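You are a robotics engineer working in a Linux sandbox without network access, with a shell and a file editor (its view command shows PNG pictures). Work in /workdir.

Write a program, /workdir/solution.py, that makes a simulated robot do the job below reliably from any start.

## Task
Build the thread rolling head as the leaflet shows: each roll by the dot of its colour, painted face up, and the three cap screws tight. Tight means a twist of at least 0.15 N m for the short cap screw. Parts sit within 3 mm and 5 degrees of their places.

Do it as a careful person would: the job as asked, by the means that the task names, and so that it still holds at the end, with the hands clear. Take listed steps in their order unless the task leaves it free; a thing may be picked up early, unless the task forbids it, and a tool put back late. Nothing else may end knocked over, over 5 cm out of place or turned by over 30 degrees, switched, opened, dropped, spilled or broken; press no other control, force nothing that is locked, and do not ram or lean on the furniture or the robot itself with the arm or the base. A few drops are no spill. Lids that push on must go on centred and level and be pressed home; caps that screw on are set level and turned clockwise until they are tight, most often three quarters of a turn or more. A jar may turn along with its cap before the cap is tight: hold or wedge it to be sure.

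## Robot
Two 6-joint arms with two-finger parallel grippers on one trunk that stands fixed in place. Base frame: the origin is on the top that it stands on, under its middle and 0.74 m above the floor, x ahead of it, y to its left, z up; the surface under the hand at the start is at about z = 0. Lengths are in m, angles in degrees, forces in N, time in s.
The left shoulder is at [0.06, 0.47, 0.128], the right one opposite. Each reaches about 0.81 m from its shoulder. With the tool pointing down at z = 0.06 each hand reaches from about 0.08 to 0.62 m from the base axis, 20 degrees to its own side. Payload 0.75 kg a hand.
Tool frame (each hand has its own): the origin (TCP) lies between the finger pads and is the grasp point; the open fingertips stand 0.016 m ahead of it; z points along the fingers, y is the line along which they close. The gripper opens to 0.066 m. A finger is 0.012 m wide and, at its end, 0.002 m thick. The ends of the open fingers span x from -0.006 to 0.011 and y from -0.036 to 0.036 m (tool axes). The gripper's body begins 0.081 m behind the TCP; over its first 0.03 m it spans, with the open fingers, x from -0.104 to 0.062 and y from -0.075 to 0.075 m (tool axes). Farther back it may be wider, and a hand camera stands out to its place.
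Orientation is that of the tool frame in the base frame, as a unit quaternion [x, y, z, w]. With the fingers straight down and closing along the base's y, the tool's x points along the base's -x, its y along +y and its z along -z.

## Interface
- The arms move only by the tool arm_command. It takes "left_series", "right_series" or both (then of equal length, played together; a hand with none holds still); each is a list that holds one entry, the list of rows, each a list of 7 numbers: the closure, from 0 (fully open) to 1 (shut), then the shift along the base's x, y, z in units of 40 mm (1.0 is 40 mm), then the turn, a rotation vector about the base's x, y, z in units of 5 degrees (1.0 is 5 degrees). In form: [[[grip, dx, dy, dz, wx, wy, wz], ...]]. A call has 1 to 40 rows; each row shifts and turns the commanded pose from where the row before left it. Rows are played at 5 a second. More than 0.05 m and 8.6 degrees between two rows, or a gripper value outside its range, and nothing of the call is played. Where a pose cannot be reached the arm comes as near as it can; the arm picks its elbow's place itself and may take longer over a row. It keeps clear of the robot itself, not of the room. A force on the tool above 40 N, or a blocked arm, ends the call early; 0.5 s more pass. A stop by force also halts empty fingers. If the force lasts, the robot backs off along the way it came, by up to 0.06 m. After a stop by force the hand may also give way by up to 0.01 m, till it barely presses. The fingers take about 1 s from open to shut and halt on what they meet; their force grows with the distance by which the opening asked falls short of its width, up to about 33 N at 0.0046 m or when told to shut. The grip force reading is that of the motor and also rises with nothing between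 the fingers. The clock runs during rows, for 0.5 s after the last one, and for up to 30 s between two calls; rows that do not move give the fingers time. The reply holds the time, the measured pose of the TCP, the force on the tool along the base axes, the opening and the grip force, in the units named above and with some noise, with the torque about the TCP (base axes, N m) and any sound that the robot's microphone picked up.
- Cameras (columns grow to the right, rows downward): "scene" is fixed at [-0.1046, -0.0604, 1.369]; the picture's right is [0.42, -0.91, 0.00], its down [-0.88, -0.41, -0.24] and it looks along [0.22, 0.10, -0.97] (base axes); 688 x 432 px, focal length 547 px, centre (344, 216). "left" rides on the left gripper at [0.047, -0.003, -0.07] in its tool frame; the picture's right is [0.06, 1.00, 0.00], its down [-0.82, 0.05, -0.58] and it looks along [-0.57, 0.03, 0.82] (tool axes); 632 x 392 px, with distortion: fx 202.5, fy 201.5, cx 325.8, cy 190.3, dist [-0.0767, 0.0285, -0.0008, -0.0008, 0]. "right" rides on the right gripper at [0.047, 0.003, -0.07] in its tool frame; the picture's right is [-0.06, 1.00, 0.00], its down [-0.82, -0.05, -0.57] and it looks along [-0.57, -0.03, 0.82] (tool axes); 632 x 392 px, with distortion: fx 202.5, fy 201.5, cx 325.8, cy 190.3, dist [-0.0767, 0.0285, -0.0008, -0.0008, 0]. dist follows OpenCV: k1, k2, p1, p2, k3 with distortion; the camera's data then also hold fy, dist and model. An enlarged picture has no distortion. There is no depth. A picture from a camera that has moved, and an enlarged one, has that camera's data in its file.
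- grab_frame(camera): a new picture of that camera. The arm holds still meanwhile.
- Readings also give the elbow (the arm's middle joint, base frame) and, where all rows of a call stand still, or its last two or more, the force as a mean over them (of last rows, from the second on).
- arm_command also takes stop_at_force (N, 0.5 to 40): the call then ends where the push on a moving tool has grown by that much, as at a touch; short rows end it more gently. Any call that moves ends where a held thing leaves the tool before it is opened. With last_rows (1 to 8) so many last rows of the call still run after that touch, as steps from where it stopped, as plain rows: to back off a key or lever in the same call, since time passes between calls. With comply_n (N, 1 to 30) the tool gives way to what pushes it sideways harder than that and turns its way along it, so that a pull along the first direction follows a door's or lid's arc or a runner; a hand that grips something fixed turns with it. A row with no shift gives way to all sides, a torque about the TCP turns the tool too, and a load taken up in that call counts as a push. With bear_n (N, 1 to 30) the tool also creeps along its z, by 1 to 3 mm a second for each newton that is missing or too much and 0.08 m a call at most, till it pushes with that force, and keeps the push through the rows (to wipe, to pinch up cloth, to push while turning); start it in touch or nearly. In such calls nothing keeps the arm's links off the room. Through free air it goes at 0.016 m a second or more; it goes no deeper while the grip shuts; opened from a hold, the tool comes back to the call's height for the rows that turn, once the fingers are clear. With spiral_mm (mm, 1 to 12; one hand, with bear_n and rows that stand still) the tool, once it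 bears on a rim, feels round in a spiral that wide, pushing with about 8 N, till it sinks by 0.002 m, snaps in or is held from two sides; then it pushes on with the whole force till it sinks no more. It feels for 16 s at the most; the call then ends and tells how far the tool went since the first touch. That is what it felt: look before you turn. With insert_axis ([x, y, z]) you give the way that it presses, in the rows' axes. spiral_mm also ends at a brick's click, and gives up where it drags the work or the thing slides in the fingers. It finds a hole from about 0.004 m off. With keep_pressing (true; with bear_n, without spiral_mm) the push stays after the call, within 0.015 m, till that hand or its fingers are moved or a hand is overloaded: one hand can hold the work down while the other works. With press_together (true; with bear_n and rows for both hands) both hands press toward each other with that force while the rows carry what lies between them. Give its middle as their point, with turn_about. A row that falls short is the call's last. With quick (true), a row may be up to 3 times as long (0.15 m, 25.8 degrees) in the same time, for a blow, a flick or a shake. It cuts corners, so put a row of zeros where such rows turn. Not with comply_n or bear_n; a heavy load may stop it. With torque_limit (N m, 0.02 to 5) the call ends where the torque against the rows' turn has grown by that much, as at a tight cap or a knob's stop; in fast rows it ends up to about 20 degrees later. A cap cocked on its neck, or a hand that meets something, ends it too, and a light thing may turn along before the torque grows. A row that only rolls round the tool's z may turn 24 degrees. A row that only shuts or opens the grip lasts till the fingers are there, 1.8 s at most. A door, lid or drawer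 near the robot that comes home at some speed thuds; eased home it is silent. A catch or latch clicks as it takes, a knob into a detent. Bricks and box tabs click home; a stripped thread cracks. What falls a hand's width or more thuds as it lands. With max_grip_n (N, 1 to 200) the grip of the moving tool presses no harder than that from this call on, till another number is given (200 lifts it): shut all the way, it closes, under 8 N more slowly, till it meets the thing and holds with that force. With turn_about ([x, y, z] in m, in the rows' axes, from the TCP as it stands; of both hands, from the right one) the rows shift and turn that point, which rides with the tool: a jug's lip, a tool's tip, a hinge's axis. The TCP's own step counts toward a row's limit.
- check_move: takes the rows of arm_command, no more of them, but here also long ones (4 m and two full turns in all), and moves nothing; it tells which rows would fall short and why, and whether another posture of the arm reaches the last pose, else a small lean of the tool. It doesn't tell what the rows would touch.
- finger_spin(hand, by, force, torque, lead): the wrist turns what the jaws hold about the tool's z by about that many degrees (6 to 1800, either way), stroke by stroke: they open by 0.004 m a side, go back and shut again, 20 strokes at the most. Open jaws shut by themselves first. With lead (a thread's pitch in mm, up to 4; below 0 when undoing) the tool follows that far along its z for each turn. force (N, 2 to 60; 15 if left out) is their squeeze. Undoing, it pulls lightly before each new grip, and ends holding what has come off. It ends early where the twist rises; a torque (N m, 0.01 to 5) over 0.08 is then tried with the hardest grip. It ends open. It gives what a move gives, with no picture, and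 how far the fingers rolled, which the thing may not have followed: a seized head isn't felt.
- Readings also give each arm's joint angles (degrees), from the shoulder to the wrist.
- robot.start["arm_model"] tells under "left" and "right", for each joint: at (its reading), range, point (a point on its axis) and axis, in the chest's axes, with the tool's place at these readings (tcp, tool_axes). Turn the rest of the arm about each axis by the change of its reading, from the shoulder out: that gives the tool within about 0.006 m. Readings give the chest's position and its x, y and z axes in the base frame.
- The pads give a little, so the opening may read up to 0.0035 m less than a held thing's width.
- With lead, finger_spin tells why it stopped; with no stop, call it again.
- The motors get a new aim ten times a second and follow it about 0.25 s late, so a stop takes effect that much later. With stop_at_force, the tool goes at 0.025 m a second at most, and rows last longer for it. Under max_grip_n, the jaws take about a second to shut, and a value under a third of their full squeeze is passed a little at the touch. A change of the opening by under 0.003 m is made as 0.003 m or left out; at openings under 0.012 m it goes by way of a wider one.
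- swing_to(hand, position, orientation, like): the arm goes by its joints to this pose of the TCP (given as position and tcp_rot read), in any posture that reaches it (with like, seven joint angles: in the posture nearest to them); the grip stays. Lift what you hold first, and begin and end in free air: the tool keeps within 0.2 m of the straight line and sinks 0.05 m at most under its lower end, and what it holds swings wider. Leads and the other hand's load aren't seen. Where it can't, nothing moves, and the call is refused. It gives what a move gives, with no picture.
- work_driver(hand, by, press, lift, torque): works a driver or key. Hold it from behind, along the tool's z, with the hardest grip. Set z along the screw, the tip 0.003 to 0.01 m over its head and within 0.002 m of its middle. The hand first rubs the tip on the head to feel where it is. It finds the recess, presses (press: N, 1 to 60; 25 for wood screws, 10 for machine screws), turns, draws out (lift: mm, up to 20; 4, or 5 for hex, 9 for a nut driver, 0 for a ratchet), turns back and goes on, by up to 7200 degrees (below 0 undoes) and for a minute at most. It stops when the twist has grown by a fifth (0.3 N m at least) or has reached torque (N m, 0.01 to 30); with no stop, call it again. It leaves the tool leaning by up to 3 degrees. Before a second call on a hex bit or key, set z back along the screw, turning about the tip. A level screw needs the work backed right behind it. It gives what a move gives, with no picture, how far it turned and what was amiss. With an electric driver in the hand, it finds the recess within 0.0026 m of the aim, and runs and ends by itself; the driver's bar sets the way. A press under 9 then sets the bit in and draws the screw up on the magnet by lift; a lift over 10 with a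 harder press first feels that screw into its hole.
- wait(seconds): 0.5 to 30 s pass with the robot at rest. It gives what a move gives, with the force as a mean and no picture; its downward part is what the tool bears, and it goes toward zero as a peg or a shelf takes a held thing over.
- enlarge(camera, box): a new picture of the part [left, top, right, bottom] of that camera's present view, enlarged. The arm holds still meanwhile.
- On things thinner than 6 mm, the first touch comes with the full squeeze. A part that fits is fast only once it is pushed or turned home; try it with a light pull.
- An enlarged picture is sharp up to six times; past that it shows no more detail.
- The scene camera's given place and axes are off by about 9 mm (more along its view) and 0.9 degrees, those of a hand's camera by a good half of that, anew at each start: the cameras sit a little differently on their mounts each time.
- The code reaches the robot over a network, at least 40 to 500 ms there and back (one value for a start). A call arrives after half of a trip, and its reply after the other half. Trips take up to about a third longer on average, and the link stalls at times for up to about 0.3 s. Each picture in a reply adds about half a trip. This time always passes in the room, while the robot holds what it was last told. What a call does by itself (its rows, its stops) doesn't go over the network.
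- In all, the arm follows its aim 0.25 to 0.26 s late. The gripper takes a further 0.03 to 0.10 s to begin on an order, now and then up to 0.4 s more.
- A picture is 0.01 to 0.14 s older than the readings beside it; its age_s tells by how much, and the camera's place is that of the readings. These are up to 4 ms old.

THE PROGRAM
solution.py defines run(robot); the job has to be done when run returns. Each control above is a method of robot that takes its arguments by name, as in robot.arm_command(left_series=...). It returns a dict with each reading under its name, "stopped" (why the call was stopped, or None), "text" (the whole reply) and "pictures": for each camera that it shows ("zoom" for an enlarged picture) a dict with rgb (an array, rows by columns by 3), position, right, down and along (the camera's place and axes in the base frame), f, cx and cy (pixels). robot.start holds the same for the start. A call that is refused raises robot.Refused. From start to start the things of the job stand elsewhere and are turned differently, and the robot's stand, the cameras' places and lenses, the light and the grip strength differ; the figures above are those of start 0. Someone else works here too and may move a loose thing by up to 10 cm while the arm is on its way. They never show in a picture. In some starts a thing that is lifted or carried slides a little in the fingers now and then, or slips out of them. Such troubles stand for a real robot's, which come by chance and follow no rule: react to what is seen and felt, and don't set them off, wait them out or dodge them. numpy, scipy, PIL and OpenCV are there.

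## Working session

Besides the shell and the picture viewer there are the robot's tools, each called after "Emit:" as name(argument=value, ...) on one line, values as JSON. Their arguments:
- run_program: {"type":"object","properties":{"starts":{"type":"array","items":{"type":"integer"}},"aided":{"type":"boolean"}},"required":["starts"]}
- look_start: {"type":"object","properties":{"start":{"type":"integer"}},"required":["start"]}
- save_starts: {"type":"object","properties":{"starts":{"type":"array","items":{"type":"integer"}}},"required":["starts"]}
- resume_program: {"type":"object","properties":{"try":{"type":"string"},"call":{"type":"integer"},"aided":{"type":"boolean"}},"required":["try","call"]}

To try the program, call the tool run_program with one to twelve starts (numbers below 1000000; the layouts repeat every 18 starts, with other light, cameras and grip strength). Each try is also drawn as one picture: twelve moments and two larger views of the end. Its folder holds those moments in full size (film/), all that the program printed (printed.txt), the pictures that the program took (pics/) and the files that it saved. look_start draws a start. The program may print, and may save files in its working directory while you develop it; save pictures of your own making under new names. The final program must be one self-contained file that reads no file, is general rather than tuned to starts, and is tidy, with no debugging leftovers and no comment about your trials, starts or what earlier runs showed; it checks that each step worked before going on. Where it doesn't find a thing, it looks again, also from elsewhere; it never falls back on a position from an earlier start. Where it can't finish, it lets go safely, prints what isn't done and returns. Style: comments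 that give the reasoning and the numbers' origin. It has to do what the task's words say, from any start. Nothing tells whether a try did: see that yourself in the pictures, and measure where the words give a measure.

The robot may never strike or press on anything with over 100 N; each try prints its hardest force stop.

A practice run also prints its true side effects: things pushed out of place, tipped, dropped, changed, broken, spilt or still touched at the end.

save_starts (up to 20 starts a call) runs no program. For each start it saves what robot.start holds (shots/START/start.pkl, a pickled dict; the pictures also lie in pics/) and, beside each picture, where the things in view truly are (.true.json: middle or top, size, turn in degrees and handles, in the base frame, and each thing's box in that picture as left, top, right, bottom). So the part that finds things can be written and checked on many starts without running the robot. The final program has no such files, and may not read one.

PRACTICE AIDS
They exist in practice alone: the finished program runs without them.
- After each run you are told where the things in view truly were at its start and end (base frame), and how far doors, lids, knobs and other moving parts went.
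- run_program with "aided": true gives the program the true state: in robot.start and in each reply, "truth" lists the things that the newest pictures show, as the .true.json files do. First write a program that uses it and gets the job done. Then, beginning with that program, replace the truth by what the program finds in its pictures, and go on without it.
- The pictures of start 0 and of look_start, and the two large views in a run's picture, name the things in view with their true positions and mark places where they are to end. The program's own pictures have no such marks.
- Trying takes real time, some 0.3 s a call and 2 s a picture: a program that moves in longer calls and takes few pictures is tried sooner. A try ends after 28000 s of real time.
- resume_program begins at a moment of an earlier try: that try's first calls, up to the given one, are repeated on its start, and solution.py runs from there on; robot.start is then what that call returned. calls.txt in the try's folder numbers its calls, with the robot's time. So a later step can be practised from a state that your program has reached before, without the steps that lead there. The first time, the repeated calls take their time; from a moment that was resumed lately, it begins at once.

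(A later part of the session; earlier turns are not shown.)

```bash
cd /workdir && cat src/p4_find.py src/p5_bench.py src/p6_plan.py
```

```text
# ---------------------------------------------------------------- finding things in a picture
# Colour patches propose places; a thing counts as found where its outline then fits the edges.

ON_BENCH = (0.02, 0.02, 1.0 * MM, 0.15 * DEG, 0.15 * DEG, 0.3)      # how a resting thing may stray
AT_LEVEL = (0.02, 0.02, 0.15 * MM, 0.1 * DEG, 0.1 * DEG, 0.3)       # one too small to tell its distance
ANYHOW = (0.02, 0.02, 0.02, 0.1, 0.1, 0.1)


def best_of(things, least_support, least_seen=0.3):
    """The best supported of some fits as a list of one, or an empty list."""
    things = [t for t in things if t.support >= least_support and t.seen >= least_seen]
    return sorted(things, key=lambda t: t.support * t.seen**0.3)[-1:]


def refit(shot, shape, pose, sigma, reach, solids=()):
    """A coarse fit and a fine one after it."""
    coarse = fit(shot, shape, pose, sigma, reach, solids=solids)
    if sigma is not ANYHOW:         # the second fit must not stray from the level any farther
        coarse.pose.p[2] = pose.p[2]
    return fit(shot, shape, coarse.pose, sigma, 1.5 * MM, solids=solids) if coarse.support > 0.12 else coarse


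def find_body(shot, shape=BODY, rolls=0):
    """The body by any two of its coloured marks: the dots, and the rolls that it carries."""
    marks = [[(np.r_[dot, BODY_TOP] * MM, 45, 200)] for dot in DOTS]
    for i in range(rolls):
        marks[i].append((np.r_[SEATS[i], BODY_TOP + RING_HEIGHT + ROLL_HEIGHT] * MM, 300, 750))
    seen = [[(mark, blob.centre) for mark, least, most in own for blob in shot.blobs(shot.mask(paint), mark[2], least, most)]
            for paint, own in zip(PAINTS, marks)]
    found = []
    for first, second in itertools.combinations(seen, 2):
        for (mark_a, a), (mark_b, b) in itertools.product(first, second):
            model, apart = (mark_b - mark_a)[:2], (b - a)[:2]
            size = length(model) / length(apart)
            if abs(size - 1) > 0.17:
                continue
            R = about(EZ, np.arctan2(*apart[::-1]) - np.arctan2(*model[::-1]))
            middle = (a + b) / 2
            if not shot.arm.calibrated:             # the marks' spacing tells the distance better
                middle = shot.camera.p + (middle - shot.camera.p) * size
            pose = Pose(middle - R @ (mark_a + mark_b) / 2, R)
            found.append(refit(shot, shape, pose, ON_BENCH if shot.arm.calibrated else ANYHOW, 5 * MM))
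    return best_of(found, 0.55)


def find_annuli(shot, shape, paint, area):
    """Rings and upright rolls, by their coloured faces of that area (mm^2)."""
    found = []
    for blob in shot.blobs(shot.mask(paint), shape.height, 0.5 * area, 1.9 * area):
        thing = refit(shot, shape, resting(shape, blob.centre), ON_BENCH, 4 * MM)
        face = thing.pose(rim(shape.width * 0.37, shape.height))
        if shot.share(paint, face) > 0.7:
            found += best_of([thing], 0.52, 0.5)
    return found


def find_plate(shot):
    """The plate by its black boss amid pale metal; its turn is found by trying."""
    found = []
    for blob in shot.blobs(shot.mask("black"), 17 * MM, 300, 2200):
        around = blob.centre * (1, 1, 0) + rim(31 * MM, PLATE_TOP * MM, count=24)
        if shot.share("pale", around) > 0.35:
            found += [refit(shot, PLATE, resting(PLATE, blob.centre, yaw * DEG), ON_BENCH, 6 * MM)
                      for yaw in range(0, 120, 15)]
    return best_of(found, 0.55, 0.45)


def find_lying_screws(shot):
    found = []
    for blob in shot.blobs(shot.mask("black"), 5 * MM, 130, 600):
        if 20 * MM < blob.length < 48 * MM and shot.share("mat", blob.centre + rim(21 * MM, 0, count=24)) > 0.5:
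            found += best_of([refit(shot, SCREW, resting(SCREW, blob.centre, blob.yaw + back, SCREW_TILT), AT_LEVEL, 3 * MM)
                              for back in (0, np.pi)], 0.55, 0.7)
    return found


def find_blocks(shot):
    """Both blocks, by their pale tops. The spindle block must show both its ends; the screw block
    one end, and the key's yellow handle over the other."""
    found = []
    # Strips narrower than a spindle are dropped, or they would join a block to what is behind it.
    size = int(12 * MM * shot.f / shot.camera.p[2]) | 1
    pale = cv2.morphologyEx(shot.mask("pale").astype(np.uint8), cv2.MORPH_OPEN, np.ones((size, size)))
    for blob in shot.blobs(pale, BLOCK_TOP * MM, 2000, 14000):
        if not (blob.length > 0.08 and 0.025 < blob.width < 0.075):
            continue
        fits = []
        for shape, yaw, side in itertools.product((SPINDLE_BLOCK, SCREW_BLOCK), blob.yaw + np.array([0, np.pi]), (0, 12 * MM)):
            along = heading(yaw)
            end = np.percentile((blob.points - blob.centre) @ along, 0.5) + side    # the patch may take in a side
            thing = refit(shot, shape, resting(shape, blob.centre + (end + shape.half) * along, yaw), ON_BENCH, 8 * MM)
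            ends = [np.sum(way * thing.proof[:, 0] > shape.half - 0.1 * MM) >= 5 for way in (-1, 1)]
            handle = thing.pose(KEY + np.outer(np.linspace(-0.025, 0.025, 9), EY))
            if ends[0] and (ends[1] if shape is SPINDLE_BLOCK else shot.share("yellow", handle) > 0.5):
                fits.append(thing)
        found += best_of(fits, 0.6, 0.7)
    return found


def find_standing(shot, holder):
    """The spindles or screws that stand in a block's holes."""
    shape = SPINDLE if holder.shape is SPINDLE_BLOCK else SCREW
    fits = [fit(shot, shape, holder.pose * hole, (1 * MM, 1 * MM) + AT_LEVEL[2:], 2.5 * MM, solids=holder.solids)
            for hole in holder.shape.holes]
    return [thing for thing in fits if thing.support > 0.55 and thing.seen > 0.25]


def find_leaflet(shots):
    """The leaflet by its front edge: the longest straight line, about across the bench, at which
    the mat turns to paper. It stands behind the parts, more than 0.42 m out."""
    x, y = np.meshgrid(np.arange(0.42, 0.68, 2 * MM), np.arange(-0.4, 0.6, 5 * MM), indexing="ij")
    grid, edge = np.dstack([x, y, 0 * x]), np.zeros(x.shape, bool)
    for shot in shots:
        colours = shot.sample(shot.project(grid))
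        seen = shot.sees(grid.reshape(-1, 3)).reshape(x.shape)
        mat, paper = (is_paint(paint, colours) & seen for paint in ("mat", "pale"))
        edge[4:-4] |= mat[:-8] & paper[5:-3] & ~paper[4:-4] & ~mat[8:]
    points, lines = grid[edge], []
    for yaw in np.arange(-20, 20) * DEG:
        for distance in np.arange(0.40, 0.70, 2 * MM):
            lines.append((np.abs(points @ heading(yaw) - distance) < 4 * MM, yaw, distance))
    on, yaw, distance = max(lines, key=lambda line: line[0].sum())
    if on.sum() < 30:
        return []
    across = np.percentile(points[on] @ heading(yaw + np.pi / 2), (1, 99))
    # Where less than its width was seen, it may stand either way from that.
    return [Thing(LEAFLET, flat(0, 0, 0, yaw) * flat(distance, middle), 1, 1, 1)
            for middle in (across[0] + 0.21, across[1] - 0.21)]


def find_loose(shot):
    """All the parts and blocks on the bench that a picture shows."""
    found = find_annuli(shot, RING, "yellow", 290) + find_plate(shot) + find_lying_screws(shot) + find_blocks(shot)
    for shape, paint in zip(ROLLS, PAINTS):
        found += find_annuli(shot, shape, paint, 520)
    return found


# ---------------------------------------------------------------- what is where

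FINGER_SKIN = FINGER.skin(5 * MM)
HAND_SKIN = np.vstack([solid.skin(16 * MM) for solid in HAND])
FAR = 30 * MM           # gaps wider than this are all the same
PARTS = [SPINDLE] * 3 + [RING] * 3 + ROLLS + [PLATE] + [SCREW] * 3      # in the leaflet's order


def hand_points(opening, load=None):
    """Points on the hand and its load in the tool frame, and the gap that each must keep: little
    at the fingertips, which are placed exactly, more where the hand's shape is only roughly known."""
    finger = FINGER_SKIN + opening / 2 * EY
    points = np.vstack([finger, finger * (1, -1, 1), HAND_SKIN] + ([load.pose(load.shape.skin)] if load else []))
    return points, np.interp(points[:, 2], (-0.08, -0.03, TIP), (8 * MM, 1.5 * MM, 1 * MM))


def seat(shape, i):
    """The pose of a part in the finished head, at the i-th spindle or post, in the body's frame."""
    place, z = {SPINDLE: (SEATS[i], BODY_TOP - JOURNAL), RING: (SEATS[i], BODY_TOP), PLATE: ((0, 0), POST_TOP),
                SCREW: (POSTS[i], POST_TOP + PLATE_TOP - SHANK)}.get(shape, (SEATS[i], BODY_TOP + RING_HEIGHT))
    return Pose(np.r_[place, z] * MM)


class Bench:
    """The things on the bench as they were last seen, and the head as far as it is built."""

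    def __init__(self, arms):
        self.fixed = [Thing(TRUNK, Pose())] + [Thing(STAND, flat(*arm.shoulder[:2])) for arm in arms]
        self.arms, self.things = arms, [Thing(UNSEEN, Pose())]
        self.head = None
        self.mounted = {}       # (shape, i): the part, in the body's frame

    def all_of(self, shape):
        return [thing for thing in self.things if thing.shape is shape]

    def missing(self):
        """The names of the things that must be on the bench but have not been seen."""
        wanted = PARTS + [SPINDLE_BLOCK, SCREW_BLOCK, LEAFLET]
        known = [thing.shape for thing in self.things + [*self.mounted.values(), *(a.held for a in self.arms)] if thing]
        return sorted({s.name for s in wanted if known.count(s) < wanted.count(s)}) + ["body"] * (not self.head)

    def note(self, thing):
        """Take in a sighting; of two sightings of one thing the better stays."""
        same = [t for t in self.all_of(thing.shape) if length(t.centre - thing.centre) < 12 * MM]
        if all(t.quality < thing.quality for t in same):
            self.things = [t for t in self.things if t not in same] + [thing]

    def swap(self, old, new=None):
        self.things = [t for t in self.things if t is not old] + ([new] if new else [])

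    def head_shape(self):
        """The body with what it carries. These parts have play, so only its own edges are used."""
        solids = [solid for part in self.mounted.values() for solid in part.solids]
        edges = BODY.top
        for solid in solids:
            edges = edges[solid.gap(edges[:, 0] + 0.5 * MM * EZ) > 0]
        return Shape("head", BODY.solids + solids, [edges], hiding=BODY.hiding + solids)

    def mount(self, key, pose=None):
        """Count a part as on the head, at a pose in the body's frame; with none, as not on it."""
        self.mounted.pop(key, None)
        if pose:
            self.mounted[key] = Thing(key[0], pose)
        self.head = Thing(self.head_shape(), self.head.pose)

    def solids_near(self, thing):
        """What might hide pieces of a thing."""
        others = [t for t in self.things + [self.head] if t and t is not thing and t.shape.name != "unseen"]
        return [solid for t in others if 2 * MM < length(t.centre - thing.centre) < 0.16 for solid in t.solids]

    def room(self, p, R, hand, but=None):
        """For tool poses (n, 3) and (n, 3, 3): how much farther than it must the hand stays from
        the bench and from all the things but one."""
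        points, reserve = hand
        at = (points @ np.swapaxes(R, 1, 2) + p[:, None]).reshape(-1, 3)
        gaps = np.minimum(at[:, 2], FAR)
        for thing in self.fixed + self.things + [self.head]:
            if thing is None or thing is but:
                continue
            corners = thing.pose(thing.shape.corners)
            low, high = corners.min(0) - FAR, corners.max(0) + FAR
            near = np.flatnonzero((at[:, 2] < high[2]) & (at[:, 0] > low[0]) & (at[:, 0] < high[0])
                                  & (at[:, 1] > low[1]) & (at[:, 1] < high[1]))
            for solid in thing.obstacles if len(near) else ():
                gaps[near] = np.minimum(gaps[near], solid.gap(at[near]))
        return (gaps.reshape(len(p), len(points)) - reserve).min(1, initial=FAR)


# ---------------------------------------------------------------- choosing poses and ways

RISE = 65 * MM                  # the hand comes and goes straight up and down by at least this
TO_TAKE, TO_LET_GO = 10 * MM, 6 * MM        # how much wider than a part the fingers open
CLEAR = 12 * MM                 # kept from everything in fast moves, which cut corners
LOOK = unit([-0.15, 0, 1])      # the middle of what the camera sees past the fingers, in the tool frame
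SPINS = np.arange(24) * 15 * DEG


def costs(bench, arm, p, R, hand, but=None):
    """What speaks against each of the tool poses for taking or leaving a part; inf: impossible."""
    q = arm.solve(p, R, SPARE)
    lean = angle_between(R[:, :, 2], -EZ)
    fine = ~np.isnan(q[:, 0] + arm.solve(p + RISE * EZ, R, SPARE / 2)[:, 0]) & (lean < 62 * DEG)
    cost = np.full(len(p), np.inf)
    q, room = q[fine], bench.room(p[fine], R[fine], hand, but)
    cost[fine] = ((lean[fine] / (25 * DEG))**2 + 4 * np.maximum(1 - room / (3.5 * MM), 0) + np.where(room < 0, np.inf, 0)
                  + np.maximum(1 - room / (15 * MM), 0) + (q[:, 3] / (70 * DEG))**2 + (q[:, 5] / (140 * DEG))**4
                  + np.maximum(1 - q[:, 4] / (35 * DEG), 0) * 8 + (np.maximum(70 * DEG - q[:, 2], 0) / (12 * DEG))**2
                  + (np.maximum(q[:, 2] - 140 * DEG, 0) / (6 * DEG))**2
                  + sum(12 * np.exp(-(length(q - bad) / (15 * DEG))**2) for bad in arm.shunned))
    return cost


def lying(pose):
    return abs(pose.axis[2]) < 0.5


def grasps(bench, arm, thing):
    """The ways to take a part, the best first: each its cost, its kind and the tool's pose in the
    part's frame. Ways of one kind differ only by a turn under which the part looks the same."""
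    shape, pose = thing.shape, thing.pose
    spin, lean = (x.ravel() for x in np.meshgrid(SPINS, np.arange(-24, 24) * 7.5 * DEG))
    kinds = np.arange(len(spin)) // 24 * 24 + (np.arange(len(spin)) % 8 if shape is PLATE else 0)
    if lying(pose):                 # the fingers must close level, across it
        spin = spin + np.arctan2(pose.R[2, 1], pose.R[2, 0])
    R = pose.R @ pointing(spin, lean)
    level = (np.abs(R[:, 2, 1]) < 0.13) & (R[:, 2, 2] < -0.45)
    R, kinds = R[level], kinds[level]
    p = pose(shape.grip) - R @ PINCH
    # A low part is taken a little higher if a corner of the fingertips would touch the bench.
    p[:, 2] += np.clip(2 * MM - p[:, 2] - (FINGER.corners @ R[:, 2].T).min(0), 0, 2.5 * MM)
    cost = costs(bench, arm, p, R, hand_points(shape.width + TO_TAKE))
    return [(cost[k], kinds[k], pose.inverse() * Pose(p[k], R[k])) for k in np.argsort(cost) if cost[k] < np.inf]


def placing(bench, arm, shape, hold, target, but=None, graze=0.0):
    """The best way to leave a part, held so, at a target: its cost and the part's pose there.
    graze is how much nearer to things the hand may come than is planned for otherwise."""
    poses = [target * flat(0, 0, 0, spin) for spin in (THIRDS if shape is PLATE else SPINS)]
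    if lying(target):
        drop = [abs((pose * hold).R[2, 1]) for pose in poses]
        poses = [pose for pose, d in zip(poses, drop) if d < min(drop) + 0.05]
    tools = [pose * hold for pose in poses]
    points, reserve = hand_points(shape.width + TO_LET_GO)
    cost = costs(bench, arm, np.array([t.p for t in tools]), np.array([t.R for t in tools]),
                 (points, reserve - graze), but)
    return cost.min(), poses[np.argmin(cost)]


def transfer(bench, arm, thing, target, ways=None):
    """The best hold with which an arm can both take a part and leave it at a target: its cost and
    the tool's pose in the part's frame."""
    best, tried = (np.inf, None), set()
    for cost, kind, hold in grasps(bench, arm, thing) if ways is None else ways:
        if cost >= best[0]:
            break
        if kind not in tried:
            tried.add(kind)
            best = min(best, (cost + placing(bench, arm, thing.shape, hold, target, thing)[0], hold), key=lambda b: b[0])
    return best


def route(bench, arm, goal):
    """Rows to the pose goal: straight up as far as needed, across, and straight down."""
    hand, here = hand_points(max(arm.opening, FULL_OPENING * (1 - arm.closure)), arm.held), arm.pose
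    step = (25 if arm.held else 35) * MM

    def raised(pose, level):
        higher = [pose.shifted(up * EZ) for up in np.arange(max(level - pose.p[2], 0), 0, -0.01)]
        return next((x for x in higher if arm.reaches(x)), pose)

    if not arm.reaches(goal):
        raise Trouble("a pose is out of reach")
    for detour, level in itertools.product((False, True), (0, 0.06, 0.09, 0.12, 0.15, 0.18, 0.22, 0.26, 0.32)):
        start, end = raised(here, level), raised(goal, level)
        stops = [arm.q if start is here else arm.solve(start.p, start.R), arm.solve(end.p, end.R)]
        if detour:                  # by way of a pose over the middle of the bench
            stops.insert(1, arm.solve(np.array([0.28, arm.shoulder[1] / 2, 0.28]), pointing(0)))
        legs = list(zip(stops, stops[1:]))
        checked = np.array([stops[0]] + [q for a, b in legs for q in arm.between(a, b, 15 * MM)])
        if bench.room(*arm.tools(checked), hand).min() < CLEAR:
            continue
        try:
            return ((arm.line(start, step) if start is not here else []) + [q for a, b in legs for q in arm.between(a, b, step)]
                    + (arm.line(goal, 20 * MM, end) if end is not goal else []))
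        except Trouble:
            continue
    raise Trouble("there is no free way")


def views(bench, arm, point, distances, tilts, asides=(0,)):
    """Readings at which the camera sees a point from these distances and tilts (degrees), that far
    aside in its picture, with the hand well clear; and each one's distance and tilt."""
    yaw, way, tilt, aside, far = (x.ravel() for x in np.meshgrid(
        np.arange(12) * 30 * DEG, np.arange(8) * 45 * DEG, np.multiply(tilts, DEG), np.multiply(asides, DEG), distances))
    R = turn(heading(way) * tilt[:, None]) @ pointing(yaw, np.arcsin(LOOK[0]))
    p = point - far[:, None] * (R @ about(EX, aside) @ LOOK) - R @ arm.mount.p
    q = arm.solve(p, R, SPARE)
    fine = (np.abs(q[:, 3]) < 75 * DEG) & (q[:, 4] > 25 * DEG) & (np.abs(q[:, 5]) < 140 * DEG) & ((tilt > 0) | (way == 0))
    fine[fine] = bench.room(p[fine], R[fine], [x[::4] for x in hand_points(FULL_OPENING, arm.held)]) > 1.7 * CLEAR
    return q[fine], far[fine], tilt[fine]


def varied_views(bench, arm, point, count=8):
    """Views for the calibration: each as unlike the others as can be in its joint angles, and near."""
    q, far, _ = views(bench, arm, point, (0.17, 0.24, 0.32, 0.42), (12, 27, 42))
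    if len(q) < 10 * count:         # the point is far from this arm
        q, far, _ = views(bench, arm, point, (0.24, 0.32, 0.42, 0.52), (0, 14, 28, 42), (-30, -15, 0, 15, 30))
    if len(q) < count:
        raise Trouble(f"the {arm.name} camera cannot look at the body")
    scaled, chosen = q * (1, 1, 1, 1, 1, 0.5), [np.argmin(far)]
    while len(chosen) < count:
        chosen.append(np.argmax(length(scaled[:, None] - scaled[chosen]).min(1) / far**0.7))
    return [arm.true(x) for x in sorted(q[chosen], key=lambda x: x[5])]


def vantage(bench, arm, near):
    """A pose like near, but shifted so that the camera sees enough of the head past the load."""
    ahead = unit(near.R[:, 0] * (1, 1, 0))
    shifts = [x * ahead + y * np.cross(EZ, ahead) + z * EZ for x, y, z in
              itertools.product((0, -0.03, -0.06, 0.04), (0, -0.06, 0.06, -0.12, 0.12), (0, 0.04, 0.09))]
    poses = [near.shifted(d) for d in shifts if arm.reaches(near.shifted(d))]
    room = bench.room(np.array([x.p for x in poses]), np.array([x.R for x in poses]), hand_points(arm.opening, arm.held))

    def merit(pose):
        seen = View(arm, pose).visible(bench.head.shape, bench.head.pose)[1]
        return min(seen, 0.3) - length(pose.p - near.p)

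    return max([near] + [pose for pose, free in zip(poses, room) if free > CLEAR], key=merit)
```

```bash
cd /workdir && cat src/p7_look.py src/p8_handle.py
```

```text
# ---------------------------------------------------------------- moving and looking

HALVES = ([10, 0, 350, 211], [290, 0, 630, 211])    # the picture above the open fingers, in two zooms


class Looking:
    """Both arms at the bench: how they get about, calibrate themselves and find the things."""

    def __init__(self, robot):
        self.robot = robot
        self.left, self.right = self.arms = Arm(robot, "left"), Arm(robot, "right")
        self.bench = Bench(self.arms)
        self.parked = set()

    def go(self, arm, goal):
        """Bring a hand to a pose, with the other one out of the way."""
        for other in self.arms:
            if other is not arm:
                self.park(other)
        self.parked.discard(arm)
        self.travel(arm, goal)

    def travel(self, arm, goal):
        arm.play(route(self.bench, arm, goal))

    def park(self, arm):
        if arm not in self.parked:
            self.travel(arm, Pose((0.28, 1.05 * arm.shoulder[1], 0.27), pointing(0)))
            self.parked.add(arm)

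    def pictures_from(self, arm, pose):
        try:
            self.go(arm, pose)
        except Trouble:
            return []
        return [arm.shoot(box) for box in HALVES]

    def sweep(self, arm):
        """Pictures of the arm's side of the bench, in three strips that overlap."""
        y = 0.28 if arm is self.left else -0.17
        return [shot for x, lean in ((0.38, 12), (0.30, -2), (0.20, -7))
                for shot in self.pictures_from(arm, Pose((x, y, 0.33), pointing(0, lean * DEG)))]

    def closer_pictures(self):
        """Pictures of the bench piece by piece, from other sides than the sweep's."""
        for arm, ys in ((self.left, (0.08, 0.28, 0.48)), (self.right, (-0.02, -0.22, -0.42))):
            for y, x in itertools.product(ys, (0.46, 0.29, 0.12)):
                q, far, tilt = views(self.bench, arm, np.array([x, y, 0]), (0.33, 0.42), (0, 12, 27))
                if len(q):
                    turned = np.abs(arm.tools(q)[1][:, 0, 0])
                    yield self.pictures_from(arm, arm.true(q[np.argmin(tilt + far + 0.3 * turned + 0.05 * length(q - arm.q))]))

    def find_head(self, shots):
        """The best sighting of the head in the pictures, and the picture that gave it."""
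        rolls = sum((shape, i) in self.bench.mounted for i, shape in enumerate(ROLLS))
        found = [(head, shot) for shot in shots for head in find_body(shot, self.bench.head_shape(), rolls)]
        return max(found, key=lambda pair: pair[0].quality, default=(None, None))

    def calibrate(self, arm, place):
        """Calibrate an arm on views of the body; returns the body's pose in the arm's own frame."""
        seen = []
        for pose in varied_views(self.bench, arm, place):
            try:
                self.go(arm, pose)
            except Trouble:
                continue
            head, shot = self.find_head([arm.shoot_at(place, 85 * MM)])
            if head:
                seen.append((shot.q, shot.camera.inverse() * head.pose))
        if len(seen) >= 6:
            body, misfit = arm.calibrate(seen)
            self.robot.say('calibrated', arm.name, len(seen), misfit, arm.offset / DEG)  #DBG
            if misfit < 2:
                return body
        raise Trouble(f"the {arm.name} arm's views of the body do not agree")

    def get_bearings(self):
        """Calibrate both arms; returns the sweeps that were taken for it."""
        for arm in self.arms:
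            arm.offset, arm.base, arm.mount, arm.calibrated = np.zeros(6), Pose(), arm.read_mount, False
        shots = self.sweep(self.left)
        head, first = self.find_head(shots)
        for more in () if head else self.closer_pictures():
            head, first = self.find_head(more)
            if head:
                break
        else:
            if not head:
                raise Trouble("the body is nowhere to be seen")
        shots += self.sweep(self.right)
        self.robot.tag = 'cal'  #DBG
        for_right, for_left = (self.calibrate(arm, head.centre) for arm in (self.right, self.left))
        # From here on the body stands level on z = 0, where the left arm sees it.
        body = flat(*for_left.p[:2], 0, for_left.yaw)
        self.left.base, self.right.base = body * for_left.inverse(), body * for_right.inverse()
        # That holds for both arms only if it has stayed put since its first picture.
        then = first.arm.true(first.q) * first.arm.mount * first.camera.inverse() * head.pose
        self.robot.say('body', body.p / MM, body.yaw / DEG, 'then', (then.p - body.p) / MM, wrap(then.yaw - body.yaw) / DEG, 'right base', (self.right.base(body.p) - body.p) / MM, rotvec(self.right.base.R) / DEG)  #DBG
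        if length((then.p - body.p)[:2]) > 6 * MM or abs(wrap(then.yaw - body.yaw)) > 2.5 * DEG:
            raise Trouble("the body was moved during the calibration")
        for arm in self.arms:
            arm.calibrated = True
            self.robot.note('cal', arm.name, offset=arm.offset, mount=arm.mount, base=arm.base)  #DBG
        for shot in shots:
            shot.locate(shot.arm.true(shot.q))
        return shots

    def survey(self):
        """Find everything anew, from more places as long as something is missing."""
        self.robot.tag = 'survey'  #DBG
        shots = self.sweep(self.left) + self.sweep(self.right) if self.left.calibrated else self.get_bearings()
        self.robot.tag = 'survey'  #DBG
        bench, more = self.bench, self.closer_pictures()
        bench.things, bench.head = bench.all_of(LEAFLET) or find_leaflet(shots), None
        while shots is not None:
            bench.head = bench.head or self.find_head(shots)[0]
            for shot in shots:
                self.take_in(shot)
            self.robot.say('survey: missing', bench.missing(), ' '.join(f'{t.shape.name}({t.centre[0]*1e3:.0f},{t.centre[1]*1e3:.0f})' for t in bench.things))  #DBG
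            shots = next(more, None) if bench.missing() else None
        if not bench.head:
            raise Trouble("the body is nowhere to be seen")

    def take_in(self, shot):
        """Note the loose things in a picture, but for what is seen on the head or on the leaflet."""
        bench = self.bench
        screens = [solid for thing in bench.all_of(LEAFLET)[:1] + [bench.head] if thing for solid in thing.solids]
        for thing in find_loose(shot):
            if shot.sees(thing.centre[None], screens)[0]:
                bench.note(thing)
        for holder in bench.all_of(SPINDLE_BLOCK) + bench.all_of(SCREW_BLOCK):
            for thing in find_standing(shot, holder):
                bench.note(thing)


# ---------------------------------------------------------------- taking and placing parts

# How far a thing may stray from where it is expected: along, then about x, y and z.
STANDING = (5 * MM, 5 * MM, 1 * MM, 1 * DEG, 1 * DEG, 10 * DEG)
HEAD = (5 * MM, 5 * MM, 1.5 * MM, 0.2 * DEG, 0.2 * DEG, 5 * DEG)
IN_HAND = (1.5 * MM, 0.2 * MM, 1 * MM, 0.3 * DEG, 1.5 * DEG, 1.5 * DEG)     # the jaws fix its y
PLAY = (2 * MM, 2 * MM, 0.3 * MM, 0.2 * DEG, 0.2 * DEG, 3 * DEG)            # the plate on its spindles
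ON_HEAD = (1 * MM, 1 * MM, 4 * MM, 1.5 * DEG, 1.5 * DEG, 3 * DEG)

# Heights above its seat at which a part can catch on its way down: the hole's rim, the spindle's
# top and shoulder, or the plate's top and the post's.
SPINDLE_TOP = BODY_TOP - JOURNAL + SPINDLE_LENGTH
CATCHES = {SPINDLE: [JOURNAL], RING: [SPINDLE_TOP - BODY_TOP, SPINDLE_TOP - JOURNAL - BODY_TOP],
           PLATE: [SPINDLE_TOP - POST_TOP], SCREW: [SHANK, SHANK - PLATE_TOP]}
CATCHES.update({roll: [height - RING_HEIGHT for height in CATCHES[RING]] for roll in ROLLS})
THREAD = 8 * MM         # how far a screw that rests on its thread is above its seat
THE_PLATE = (PLATE, 0)


def levelled(pose, height):
    """A thing that stands level, with the place that the pose gives it at that height."""
    top = pose(height * EZ)
    return flat(*top[:2], top[2] - height, pose.yaw)


class Handling(Looking):
    """Takes parts and leaves them, with a look before and after each move."""

    def look_at(self, arm, thing):
        """A close look at a thing on the bench; returns it as it truly lies."""
        shot = arm.shoot_at(thing.pose(thing.shape.corners), 12 * MM)
        solids = self.bench.solids_near(thing)
        fits = [fit(shot, thing.shape, thing.pose, STANDING, 3 * MM, search, solids) for search in (0, 10 * MM)]
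        self.robot.say('  look', thing.shape.name, [(round(f.support, 2), round(f.seen, 2)) for f in fits], (fits[0].centre - thing.centre) / MM, angle_between(fits[0].pose.axis, thing.pose.axis) / DEG)  #DBG
        for seen in best_of(fits, 0.6, 0.25):
            self.bench.swap(thing, seen)
            return seen
        raise Trouble(f"the {thing.shape.name} is not where it was")

    def look_at_head(self, shot, solids=(), sigma=HEAD):
        """Bring the head's pose up to date from a picture, if that shows enough of it, and the
        plate's pose on it."""
        bench, head = self.bench, self.bench.head
        seen = fit(shot, head.shape, head.pose, sigma, 2.5 * MM, solids=solids)
        if seen.seen > 0.08:
            if seen.support < 0.7:
                seen = fit(shot, head.shape, head.pose, HEAD, 2.5 * MM, 10 * MM, solids)
            self.robot.say('  head', seen.support, seen.seen, (seen.pose.p - head.pose.p) / MM, rotvec(seen.pose.R @ head.pose.R.T) / DEG)  #DBG
            if seen.support < 0.6:
                raise Trouble("the head is not where it was")
            bench.head = Thing(head.shape, levelled(seen.pose, POST_TOP * MM))
        if THE_PLATE in bench.mounted:
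            screws = [s.at(head.pose) for key, part in bench.mounted.items() if key[0] is SCREW for s in part.solids]
            before = bench.head.pose * bench.mounted[THE_PLATE].pose
            seen = fit(shot, PLATE, before, PLAY, 3 * MM, solids=screws + list(solids))
            self.robot.say('  plate', seen.support, seen.seen, (bench.head.pose.inverse() * seen.pose).p / MM, (wrap(3 * (seen.pose.yaw - bench.head.pose.yaw)) / 3) / DEG, (seen.pose.p - before.p) / MM)  #DBG
            if seen.support > 0.5:
                plate = bench.head.pose.inverse() * levelled(seen.pose, PLATE_TOP * MM)
                bench.mount(THE_PLATE, flat(*plate.p, wrap(3 * plate.yaw) / 3))
            elif seen.seen > 0.2:
                raise Trouble("the plate is not where it was")

    def look_at_load(self, arm, shot):
        """Bring the load's pose in the hand up to date: it may have slid."""
        held = arm.held
        if arm.opening < held.shape.width - 4.5 * MM:
            arm.held = None
            raise Trouble(f"the {held.shape.name} has slipped out of the fingers")
        seen = fit(shot, held.shape, shot.tool * held.pose, IN_HAND, 2 * MM, in_hand=True)
        if seen.support < 0.75:
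            loose = np.multiply(IN_HAND, (3, 1, 4, 1, 4, 2))
            seen = max(seen, fit(shot, held.shape, shot.tool * held.pose, loose, 4 * MM, 9 * MM, in_hand=True), key=lambda t: t.support)
        new = shot.tool.inverse() * seen.pose
        self.robot.say('  load', seen.support, seen.seen, 'grip', (new(held.shape.grip) - held.pose(held.shape.grip)) / MM, 'foot', (new.p - held.pose.p) / MM, rotvec(new.R @ held.pose.R.T) / DEG)  #DBG
        if seen.support < 0.5:
            raise Trouble(f"the {held.shape.name} is not in the fingers as it was")
        arm.held = Thing(held.shape, new)

    def take(self, arm, thing, hold):
        """Take a part from the bench; hold is the tool's pose in the part's frame."""
        shape = thing.shape
        arm.closure = 0.0
        self.go(arm, (thing.pose * hold).shifted(RISE * EZ))
        thing = self.look_at(arm, thing)
        grasp = thing.pose * hold
        if self.bench.room(grasp.p[None], grasp.R[None], hand_points(shape.width + TO_TAKE))[0] < -1.5 * MM:
            raise Trouble(f"there is no room to take the {shape.name}")
        self.come_down(arm, grasp, shape.width + TO_TAKE)
        arm.set_opening(0)
        self.robot.say('  shut', arm.opening / MM, arm.reply[arm.name + '_finger_force'], (grasp.inverse() * arm.pose).p / MM)  #DBG
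        if not shape.width - 4.5 * MM < arm.opening < shape.width + 1.5 * MM:
            self.let_go(arm, shape)
            raise Trouble(f"the fingers missed the {shape.name}")
        # The jaws have centred it between them and set it parallel to their faces.
        pose = arm.pose.inverse() * thing.pose
        R = about(EX, np.arctan(pose.axis[1] / pose.axis[2]) if abs(pose.axis[2]) > 0.3 else 0) @ pose.R
        arm.held = Thing(shape, Pose(pose(shape.grip) * (1, 0, 1) - R @ shape.grip, R))
        self.bench.swap(thing)
        arm.ease_to(arm.pose.shifted(30 * MM * EZ), step=8 * MM, touching=True)

    def come_down(self, arm, grasp, opening, across=1.2 * MM):
        """From above a pose, lower the fingers to it, only that wide open."""
        arm.set_opening(opening)
        above = grasp.shifted(18 * MM * EZ)         # the fingertips are still clear of any part
        arm.ease_to(above, PINCH, 15 * MM)
        arm.trim(above, PINCH, across)
        arm.ease_to(grasp.shifted(6 * MM * EZ), PINCH, 8 * MM)
        arm.ease_to(grasp, PINCH, 4 * MM)
        self.robot.say('    down', arm.off_by(grasp, PINCH) / MM, arm.q / DEG)  #DBG

    def let_go(self, arm, shape, up=35 * MM):
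        """Open a little and draw the fingers straight up."""
        arm.held = None
        arm.set_opening(shape.width + TO_LET_GO)
        arm.ease_to(arm.pose.shifted(up * EZ), PINCH, 10 * MM, touching=True)

    def lower(self, arm, pose, height):
        """Lower the load to that height over a pose, gently; returns how far above it it stays."""
        hold, foot = arm.held.pose.inverse(), arm.held.pose.p
        arm.ease_to(pose.shifted(height * EZ) * hold, foot, 4 * MM, touching=True)
        off = arm.off_by(pose * hold, foot)
        self.robot.say('  lower to', height / MM, off / MM, arm.force, arm.opening / MM)  #DBG
        return off[2]

    def look_at_work(self, arm, sigma=HEAD):
        """One picture of the load and the head under it."""
        bench, load = self.bench, arm.pose(arm.held.pose(arm.held.shape.corners))
        shot = arm.shoot_at(np.vstack([bench.head.pose(rim(50 * MM, 50 * MM)), load]), 6 * MM)
        self.look_at_load(arm, shot)
        shot.held = arm.held
        shot.locate(shot.tool)
        self.look_at_head(shot, sigma=sigma)

    def lead_in(self, arm, key, local):
        """From above the head, lead the load down to a pose in the body's frame; returns whether
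        it got there."""
        bench, shape = self.bench, key[0]
        catches, rest = np.multiply(CATCHES[shape], MM), THREAD if shape is SCREW else 0

        def target(catch):
            """A screw has to find the hole of the plate first, which has some play on the body."""
            if shape is SCREW and catch == catches[0]:
                hole = bench.mounted[THE_PLATE].pose(np.r_[POSTS[key[1]], 0] * MM)
                return bench.head.pose * local.shifted((hole - local.p) * (1, 1, 0))
            return bench.head.pose * local

        def tool(height):
            return target(catches[0]).shifted((catches[0] + height) * EZ) * arm.held.pose.inverse()

        arm.ease_to(tool(14 * MM), arm.held.pose.p)
        self.look_at_work(arm, np.multiply(HEAD, 0.1))
        arm.ease_to(tool(6 * MM), arm.held.pose.p, 5 * MM)
        arm.trim(tool(6 * MM), arm.held.pose.p, 0.5 * MM)
        for catch in catches:
            depth = min(6 * MM, catch - rest + 2 * MM)
            if self.lower(arm, target(catch), catch - depth) > catch - 2 * MM and catch - depth > rest:
                return False
        return self.lower(arm, target(0), rest - 3 * MM) < rest + 2.5 * MM

    def put_on(self, arm, key):
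        """Put the load on the head and let go; returns its pose in the body's frame."""
        bench, shape = self.bench, key[0]
        top, rest = CATCHES[shape][0] * MM, THREAD if shape is SCREW else 0
        for _ in range(4):
            target = (bench.head.pose * seat(*key)).shifted(rest * EZ)
            cost, pose = placing(bench, arm, shape, arm.held.pose.inverse(), target, graze=2 * MM)
            if cost == np.inf:
                raise Trouble(f"the {shape.name} cannot be put on as it is held")
            local = bench.head.pose.inverse() * pose.shifted(-rest * EZ)
            above = pose.shifted((top - rest + 35 * MM) * EZ) * arm.held.pose.inverse()
            self.go(arm, vantage(bench, arm, above))
            self.look_at_work(arm)
            if length((arm.pose.p - above.p)[:2]) > 15 * MM:
                self.go(arm, above)
            if self.lead_in(arm, key, local):
                self.let_go(arm, shape, max(top - rest, 25 * MM))
                return local.shifted(rest * EZ)
            self.robot.say('CAUGHT', shape.name)  #DBG
            arm.ease_to(arm.pose.shifted((above.p[2] - arm.pose.p[2]) * EZ), step=6 * MM, touching=True)
        raise Trouble(f"the {shape.name} catches on its way down")

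    def inspect(self, arm, key, local):
        """Look at a part on the head; returns its true pose in the body's frame."""
        bench, shape = self.bench, key[0]
        bench.mount(key, local)
        arm.closure = 0.0
        pose = arm.pose
        self.go(arm, pose.shifted((0.125 - pose(PINCH)[2]) * EZ))
        bench.mount(key)
        expected = Thing(shape, bench.head.pose * local)
        shot = arm.shoot_at(bench.head.pose(rim(50 * MM, 50 * MM)), 8 * MM)
        self.look_at_head(shot, expected.solids)
        seen = fit(shot, shape, bench.head.pose * local, ON_HEAD, 3 * MM, solids=bench.head.solids)
        found = bench.head.pose.inverse() * seen.pose
        self.robot.say('  inspect', shape.name, seen.support, seen.seen, (found(shape.middle) - local(shape.middle)) / MM, rotvec(found.R @ local.R.T) / DEG)  #DBG
        if seen.support < 0.4:
            raise Trouble(f"the {shape.name} is not on the head")
        return found

    def set_down(self, arm, target):
        """Leave the load on the bench at a target."""
        shape = arm.held.shape
        cost, pose = placing(self.bench, arm, shape, arm.held.pose.inverse(), target, graze=2 * MM)
        if cost == np.inf:
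            raise Trouble(f"the {shape.name} cannot be set down as it is held")
        self.go(arm, pose.shifted(30 * MM * EZ) * arm.held.pose.inverse())
        self.look_at_load(arm, arm.shoot_at(arm.pose(arm.held.pose(shape.corners)), 10 * MM))
        arm.ease_to(pose.shifted(6 * MM * EZ) * arm.held.pose.inverse(), arm.held.pose.p)
        self.lower(arm, pose, -2 * MM)
        thing = Thing(shape, arm.pose * arm.held.pose)
        self.let_go(arm, shape)
        thing = Thing(shape, pose.shifted((thing.centre - pose(shape.middle)) * (1, 1, 0)))
        self.bench.things.append(thing)
        return thing
```

```bash
cd /workdir && cat src/p9_job.py dev.py viz.py
```

```text
# ---------------------------------------------------------------- the job

PITCH = 1.25 * MM       # of an M8 thread
AXIS = PINCH * EZ       # where the fingers hold a screw's head to turn it


class Job(Handling):
    """Builds the head step by step."""

    def target(self, key):
        return (self.bench.head.pose * seat(*key)).shifted((THREAD if key[0] is SCREW else 0) * EZ)

    def choose(self, keys):
        """The easiest way to bring some loose part straight to one of these seats."""
        options = []
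        for arm in self.arms:
            for thing in self.bench.all_of(keys[0][0]):
                ways = grasps(self.bench, arm, thing)
                for key in keys:
                    cost, hold = transfer(self.bench, arm, thing, self.target(key), ways)
                    options.append((cost + (arm in self.parked), arm, thing, hold, key))
        return min(options, key=lambda option: option[0])

    def free_places(self, shape, but=None):
        """Poses in which a part could rest on the bench, the roomiest first."""
        spots = np.array([(x, y, 5 * MM) for x in np.arange(0.18, 0.45, 0.02) for y in np.arange(-0.12, 0.42, 0.02)])
        others = [t for t in self.bench.fixed + self.bench.things + [self.bench.head] if t is not but]
        room = np.min([solid.gap(spots) for t in others for solid in t.obstacles], 0)
        room -= length(shape.corners[:, :2]).max()
        if shape in (SPINDLE, SCREW):
            turns = [(yaw, SCREW_TILT if shape is SCREW else np.pi / 2) for yaw in np.arange(8) * 45 * DEG]
        else:
            turns = [(yaw, 0) for yaw in (np.arange(4) * 30 * DEG if shape is PLATE else [0])]
        return [(spot, [resting(shape, spot, *t) for t in turns]) for spot, free in zip(spots, room) if free > 30 * MM]

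    def hand_over(self, keys):
        """Set a part down where, and so that, an arm can take it to one of these seats."""
        bench, shape, best = self.bench, keys[0][0], (np.inf,)
        for thing in bench.all_of(shape):
            ways = {arm: grasps(bench, arm, thing) for arm in self.arms}
            places = self.free_places(shape, thing)
            places.sort(key=lambda place: length(place[0][:2] - (0.30, 0.04)))
            for spot, poses in places[:60:6]:
                for pose in poses:
                    cost, hold, arm = min((transfer(bench, arm, thing, pose, ways[arm]) + (arm,) for arm in self.arms), key=lambda o: o[0])
                    if cost < best[0]:
                        cost += min(transfer(bench, other, Thing(shape, pose), self.target(key))[0] for other in self.arms for key in keys[:1])
                        best = min(best, (cost, arm, thing, hold, pose), key=lambda o: o[0])
                if best[0] < 16:
                    break
            if best[0] < np.inf:
                break
        if best[0] == np.inf:
            raise Trouble(f"no way was found to bring the {shape.name} to the head")
        cost, arm, thing, hold, pose = best
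        self.robot.say('hand over', shape.name, arm.name, cost, thing.centre / MM, pose.p / MM)  #DBG
        self.take(arm, thing, hold)
        self.set_down(arm, pose)

    def add(self, keys):
        """Put one part on, at whichever of these seats is easiest."""
        self.robot.tag = keys[0][0].name  #DBG
        cost, arm, thing, hold, key = self.choose(keys)
        if cost > 25:
            self.hand_over(keys)
            cost, arm, thing, hold, key = self.choose(keys)
        if cost == np.inf:
            raise Trouble(f"the {key[0].name} cannot be brought to the head")
        self.robot.say('add', key[0].name, key[1], arm.name, cost, thing.centre / MM, 'lean', angle_between(hold.axis, -EZ) / DEG)  #DBG
        self.take(arm, thing, hold)
        local = self.put_on(arm, key)
        found = self.inspect(arm, key, local)
        if key == THE_PLATE:        # whichever way round it is, it has a hole over each post
            local = flat(*found.p[:2], local.p[2], wrap(3 * found.yaw) / 3)
        self.bench.mount(key, local)
        return key

    def spin_pose(self, place):
        """The cost, the arm and the tool's pose with which a screw's head at a place is turned.
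        The tool stands on the screw's axis, and leans only as far as the arm's reach demands."""
        way, lean = (x.ravel() for x in np.meshgrid(np.arange(12) * 30 * DEG, np.array([0, 2, 4, 6, 9]) * DEG))
        options = []
        for arm in self.arms:
            R = turn(heading(way) * lean[:, None]) @ pointing(np.arctan2(*(place - arm.shoulder)[1::-1]))
            p = place - PINCH[2] * R[..., 2]
            q = arm.solve(p, R, SPARE)
            cost = (lean / (3 * DEG))**2 + (np.maximum(65 * DEG - q[:, 2], 0) / (12 * DEG))**2 + (arm is self.right)
            cost += sum(12 * np.exp(-(length((q - bad)[:, :5]) / (5 * DEG))**2) for bad in arm.shunned)
            options += [(c, arm, Pose(*pose)) for c, *pose in zip(cost, p, R) if not np.isnan(c)]
        return min(options, key=lambda option: option[0], default=(np.inf, None, None))

    def tighten(self, i):
        """Turn the i-th screw in by strokes of the wrist till it is tight."""
        key, bench = (SCREW, i), self.bench
        self.robot.tag = 'tighten'  #DBG

        def stance(height):
            return self.spin_pose((bench.head.pose * seat(*key))(SCREW.grip + (max(height, 0) + 1.5 * MM) * EZ))[1:]

        arm, pose = stance(THREAD)
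        if not arm:
            raise Trouble("no arm reaches the screw upright")
        arm.closure = 0.0
        self.go(arm, pose.shifted(30 * MM * EZ))
        found = self.inspect(arm, key, bench.mounted[key].pose)
        bench.mount(key, found)
        height = found.p[2] - seat(*key).p[2]
        self.come_down(arm, stance(height)[1], SCREW.width + 8 * MM, 0.6 * MM)
        first, last = arm.roll_room()
        for _ in range(14):
            goal = stance(height)[1]
            goal = Pose(goal.p, goal.R @ about(EZ, first - arm.solve(goal.p, goal.R)[5]))
            arm.roll(first - arm.q[5], 23 * DEG)
            if length(arm.off_by(goal, AXIS)) > 1.5 * MM:
                arm.ease_to(goal, AXIS)
                arm.trim(goal, AXIS, 0.8 * MM)
            off = arm.off_by(goal, AXIS)
            arm.set_opening(0)
            width, start = arm.opening, arm.q[5]
            tight = arm.roll(last - start, (23 if height > 3 * MM else 8) * DEG, torque_limit=0.2)
            height -= (arm.q[5] - start) / (2 * np.pi) * PITCH
            self.robot.say('  stroke', off / MM, width / MM, arm.opening / MM, (arm.q[5] - start) / DEG, 'height', height / MM, arm.reply[arm.name + '_torque'][2] * 100, arm.force, arm.off_by(goal, AXIS) / MM, tight, [t['centre'] for t in self.robot.truth or [] if 'cap screw' in t['name'] and t['centre'][2] > .06])  #DBG
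            if tight:
                arm.play([], pause=3); self.robot.say('    held', arm.reply[arm.name + '_torque'][2] * 100, arm.q[5] / DEG)  #DBG
            arm.set_opening(SCREW.width + 8 * MM)
            if tight or height < -4 * MM:
                break
        arm.ease_to(arm.pose.shifted(20 * MM * EZ))
        arm.roll(-arm.q[5], 23 * DEG)
        found = self.inspect(arm, key, seat(*key))
        bench.mount(key, found)

    def draw_out(self):
        """Slide the bare body outward if a post stands too near the trunk to be reached upright.
        The shut fingers pull it by its bore, so it does not turn."""
        bench, origin = self.bench, self.bench.head.pose.p

        def cost(shift):
            return sum(self.spin_pose(bench.head.pose(np.r_[post, POST_TOP + 20] * MM) + shift)[0] for post in POSTS)

        def free(shift):
            edge = np.vstack([bench.head.pose(rim(62 * MM, 2 * MM, count=48)) + share * shift for share in (0.5, 1)])
            return min(solid.gap(edge).min() for thing in bench.things for solid in thing.obstacles) > 0

        for _ in range(3):
            if cost(0) < 4:
                return
            goals = [origin + far * heading(way) for far in np.array([15, 25, 35, 43]) * MM for way in np.arange(-5, 6) * 15 * DEG]
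            shifts = [0 * EZ] + [(goal - bench.head.pose.p) * (1, 1, 0) for goal in goals]
            shift = min(filter(free, shifts), key=lambda s: min(cost(s), 99) + length(s) / (50 * MM), default=0 * EZ)
            if length(shift) < 4 * MM:
                return
            arm, bore = self.left, bench.head.pose((BODY_TOP - 4) * MM * EZ)
            R = pointing(*(x.ravel() for x in np.meshgrid(SPINS, np.array([0, 8, 16, -8, -16]) * DEG)))
            p = bore - R @ PINCH
            hand = hand_points(0)
            ways = costs(bench, arm, p + 12 * MM * EZ, R, hand) + costs(bench, arm, p + shift, R, hand, bench.head)
            self.robot.say('draw out', shift / MM, cost(0), cost(shift), ways.min())  #DBG
            if ways.min() == np.inf:
                return
            grip = Pose(bore - p[np.argmin(ways)], R[np.argmin(ways)])
            arm.closure = 0.0
            self.go(arm, Pose(bore - grip.p + 75 * MM * EZ, grip.R))
            self.look_at_head(arm.shoot_at(bench.head.pose(rim(50 * MM, 50 * MM)), 8 * MM))
            start = Pose(bench.head.pose((BODY_TOP - 4) * MM * EZ) - grip.p, grip.R)
            self.come_down(arm, start, 0)
            end = start.shifted(shift + 3 * MM * unit(shift))       # the fingers have that much play
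            arm.ease_to(end, PINCH, 4 * MM, touching=True)
            self.robot.say('  pulled', arm.off_by(end, PINCH) / MM, arm.force)  #DBG
            arm.ease_to(end.shifted(-np.clip(arm.off_by(end, PINCH), -6 * MM, 6 * MM)), PINCH, 4 * MM, touching=True)
            self.robot.say('  pulled', arm.off_by(end, PINCH) / MM, arm.force)  #DBG
            moved = ((arm.pose.p - start.p) - 3 * MM * unit(shift)) * (1, 1, 0)
            bench.head = Thing(bench.head.shape, bench.head.pose.shifted(moved))
            arm.ease_to(start.shifted(moved + 5 * MM * EZ), PINCH, touching=True)
            arm.ease_to(start.shifted(moved + 75 * MM * EZ), PINCH, 15 * MM)
            arm.set_opening(FULL_OPENING)
            self.look_at_head(arm.shoot_at(bench.head.pose(rim(50 * MM, 50 * MM)), 8 * MM))

    def build(self):
        self.survey()
        self.draw_out()
        for shapes in ([SPINDLE] * 3, [RING] * 3, ROLLS, [PLATE], [SCREW] * 3):
            keys = [(shape, i) for i, shape in enumerate(shapes)]
            while keys:
                keys.remove(self.add([k for k in keys if k[0] is keys[0][0]]))
        for i in range(3):
            self.tighten(i)
        for arm in self.arms:
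            self.park(arm)
"""development helpers: logging wrapper and loaders"""
import numpy as np, pickle, time, glob, cv2
class Log:
    def __init__(s,robot):
        s.r=robot; s.start=robot.start; s.Refused=robot.Refused; s.log=[('start',{},s.strip(robot.start),None)]; s.tag=None; s.notes=[]; s.now=0; s.last=None; s.out=open('say.txt','w'); s.truth=robot.start.get('truth')
    def strip(s,r):
        o={k:v for k,v in r.items() if k!='pictures'}
        o['pictures']={c:{k:v for k,v in p.items() if k!='rgb'} for c,p in r.get('pictures',{}).items()}
        return o
    def note(s,*a,**k): s.notes.append((len(s.log)-1,a,pickle.loads(pickle.dumps(plain(k)))))
    def say(s,*a):
        with np.printoptions(precision=1,suppress=True,linewidth=200): print(f'[{len(s.log)-1} {s.now:.0f}s]',*[(round(float(x),2) if isinstance(x,(float,np.floating)) else x) for x in a],flush=True,file=s.out)
    def shot(s,sh): s.flush(); s.last=(len(s.log)-1,sh)
    def flush(s):
        if s.last: s.notes.append((s.last[0],('fits',),dict(fits=[(p.astype('f4'),g.astype('f2')) for p,g in s.last[1].fits[-8:]],held=plain(s.last[1].held and (s.last[1].held.shape.name,s.last[1].held.pose)))))
    def __getattr__(s,n):
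        f=getattr(s.r,n)
        def g(**kw):
            t=time.time(); r=f(**kw); o=s.strip(r); o['real']=time.time()-t; s.now=r.get('time_s',s.now); s.truth=r.get('truth',s.truth)
            s.log.append((n,kw,o,s.tag))
            if len(s.log)%50==0: s.save()
            return r
        return g
    def save(s): pickle.dump((s.log,s.notes),open('log.pkl','wb'))
def plain(x):
    if isinstance(x,dict): return {k:plain(v) for k,v in x.items()}
    if isinstance(x,(list,tuple)): return [plain(v) for v in x]
    if type(x).__name__=='Pose': return ('Pose',x.p,x.R)
    return x
def load(run,rgb=True):
    lg,notes=pickle.load(open(run+'/log.pkl','rb')); fs=[f for f in glob.glob(run+'/pics/*.png') if not f.split('/')[-1].startswith('000')]
    fs.sort(key=lambda f:int(f.split('/')[-1].split('_')[0]))
    out=[]; k=0; last=lg[0][2]
    for i,(n,kw,r,tag) in enumerate(lg):
        if 'left_position' in r: last=r
        if i and r['pictures']:
            p=dict(list(r['pictures'].values())[0]); p['file']=fs[k]; k+=1
            if rgb: p['rgb']=cv2.imread(p['file'])[:,:,::-1].copy()
            p['cam']=kw['camera']; p['read']=last; p['tag']=tag; p['truth']=r.get('truth'); p['i']=i; out.append(p)
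    return lg,notes,out
class Fake:
    def __init__(s,lg): s.start=lg[0][2]
    def note(s,*a,**k): pass
    def shot(s,sh): pass
    def say(s,*a):
        with np.printoptions(precision=1,suppress=True,linewidth=200): print(*a)
from lib import *; from dev import *
def shots(run,pick=lambda p:True,cal=None):
    lg,notes,ps=load(run); A={h:Arm(Fake(lg),h) for h in ('left','right')}; out=[]
    C=pickle.load(open('v/cals.pkl','rb')).get(run,{})
    for i,a,k in notes:
        if a[0]=='cal' and 'base' in k: C[a[1]]=k
    for h,k in (C.items() if cal!=False else ()): a=A[h]; a.offset=k['offset']; a.mount=Pose(*k['mount'][1:]); a.base=Pose(*k['base'][1:]); a.calibrated=True
    for p in ps:
        if p['cam'] not in A or not pick(p): continue
        a=A[p['cam']]; a.read(p['read']); s=Shot(p,a); s.p=p; out.append(s)
    return lg,notes,A,out
def draw(s,gamma=.8):
    im=(255*(s.rgb[:,:,::-1]/255)**gamma).astype('u1').copy()
    for px,g in getattr(s,'fits',[]):
        for (x,y),k in zip(px,g): cv2.circle(im,(int(x*8+.5),int(y*8+.5)),7,(0,255,255) if k>.5 else (0,0,255),-1,cv2.LINE_AA,3)
    return im
def wire(im,s,solid,col=(255,255,0)):
    if ((solid.corners-s.camera.p)@s.camera.axis).min()<.005: return
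    cv2.polylines(im,[cv2.convexHull(s.project(solid.corners).astype('i4'))],True,col,1,cv2.LINE_AA)
def sheet(ims,out,cols=3,scale=.7,labels=None):
    ims=[cv2.resize(i,(int(632*scale),int(392*scale)),interpolation=cv2.INTER_AREA) for i in ims]
    for k,i in enumerate(ims):
        if labels: cv2.putText(i,str(labels[k]),(3,13),0,.45,(255,255,255),1,cv2.LINE_AA)
    while len(ims)%cols: ims.append(0*ims[0])
    cv2.imwrite(out,np.vstack([np.hstack(ims[j:j+cols]) for j in range(0,len(ims),cols)]))
def truths(lg):
    T={}
    for n,kw,r,tag in lg[::-1]:
        for t in r.get('truth') or []: T[(t['name'],tuple(np.round(np.array(t['centre'])*200).tolist()))]=t
    o={}
    for (n,_),t in T.items(): o.setdefault(n,[]).append(t)
    return o

def rect(s,pose,z,half,ppm=4,grid=5):
    n=int(2*half*ppm); g=(np.arange(n)+.5)/ppm-half; X,Y=np.meshgrid(g,-g)
    px=s.project(pose(np.dstack([X,Y,0*X+z])*MM)).astype('f4'); im=cv2.remap(draw0(s),px[...,0],px[...,1],cv2.INTER_CUBIC); o=im.copy()
    for v in np.arange(-(half//grid)*grid,half,grid):
        k=int((v+half)*ppm); c=(0,0,255) if v==0 else (255,255,0) if v%(2*grid)==0 else (128,128,0); cv2.line(o,(k,0),(k,n),c,1); cv2.line(o,(0,k),(n,k),c,1)
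    return cv2.addWeighted(im,.7,o,.3,0)
def draw0(s,gamma=.7): return (255*(s.rgb[:,:,::-1]/255)**gamma).astype('u1')
```

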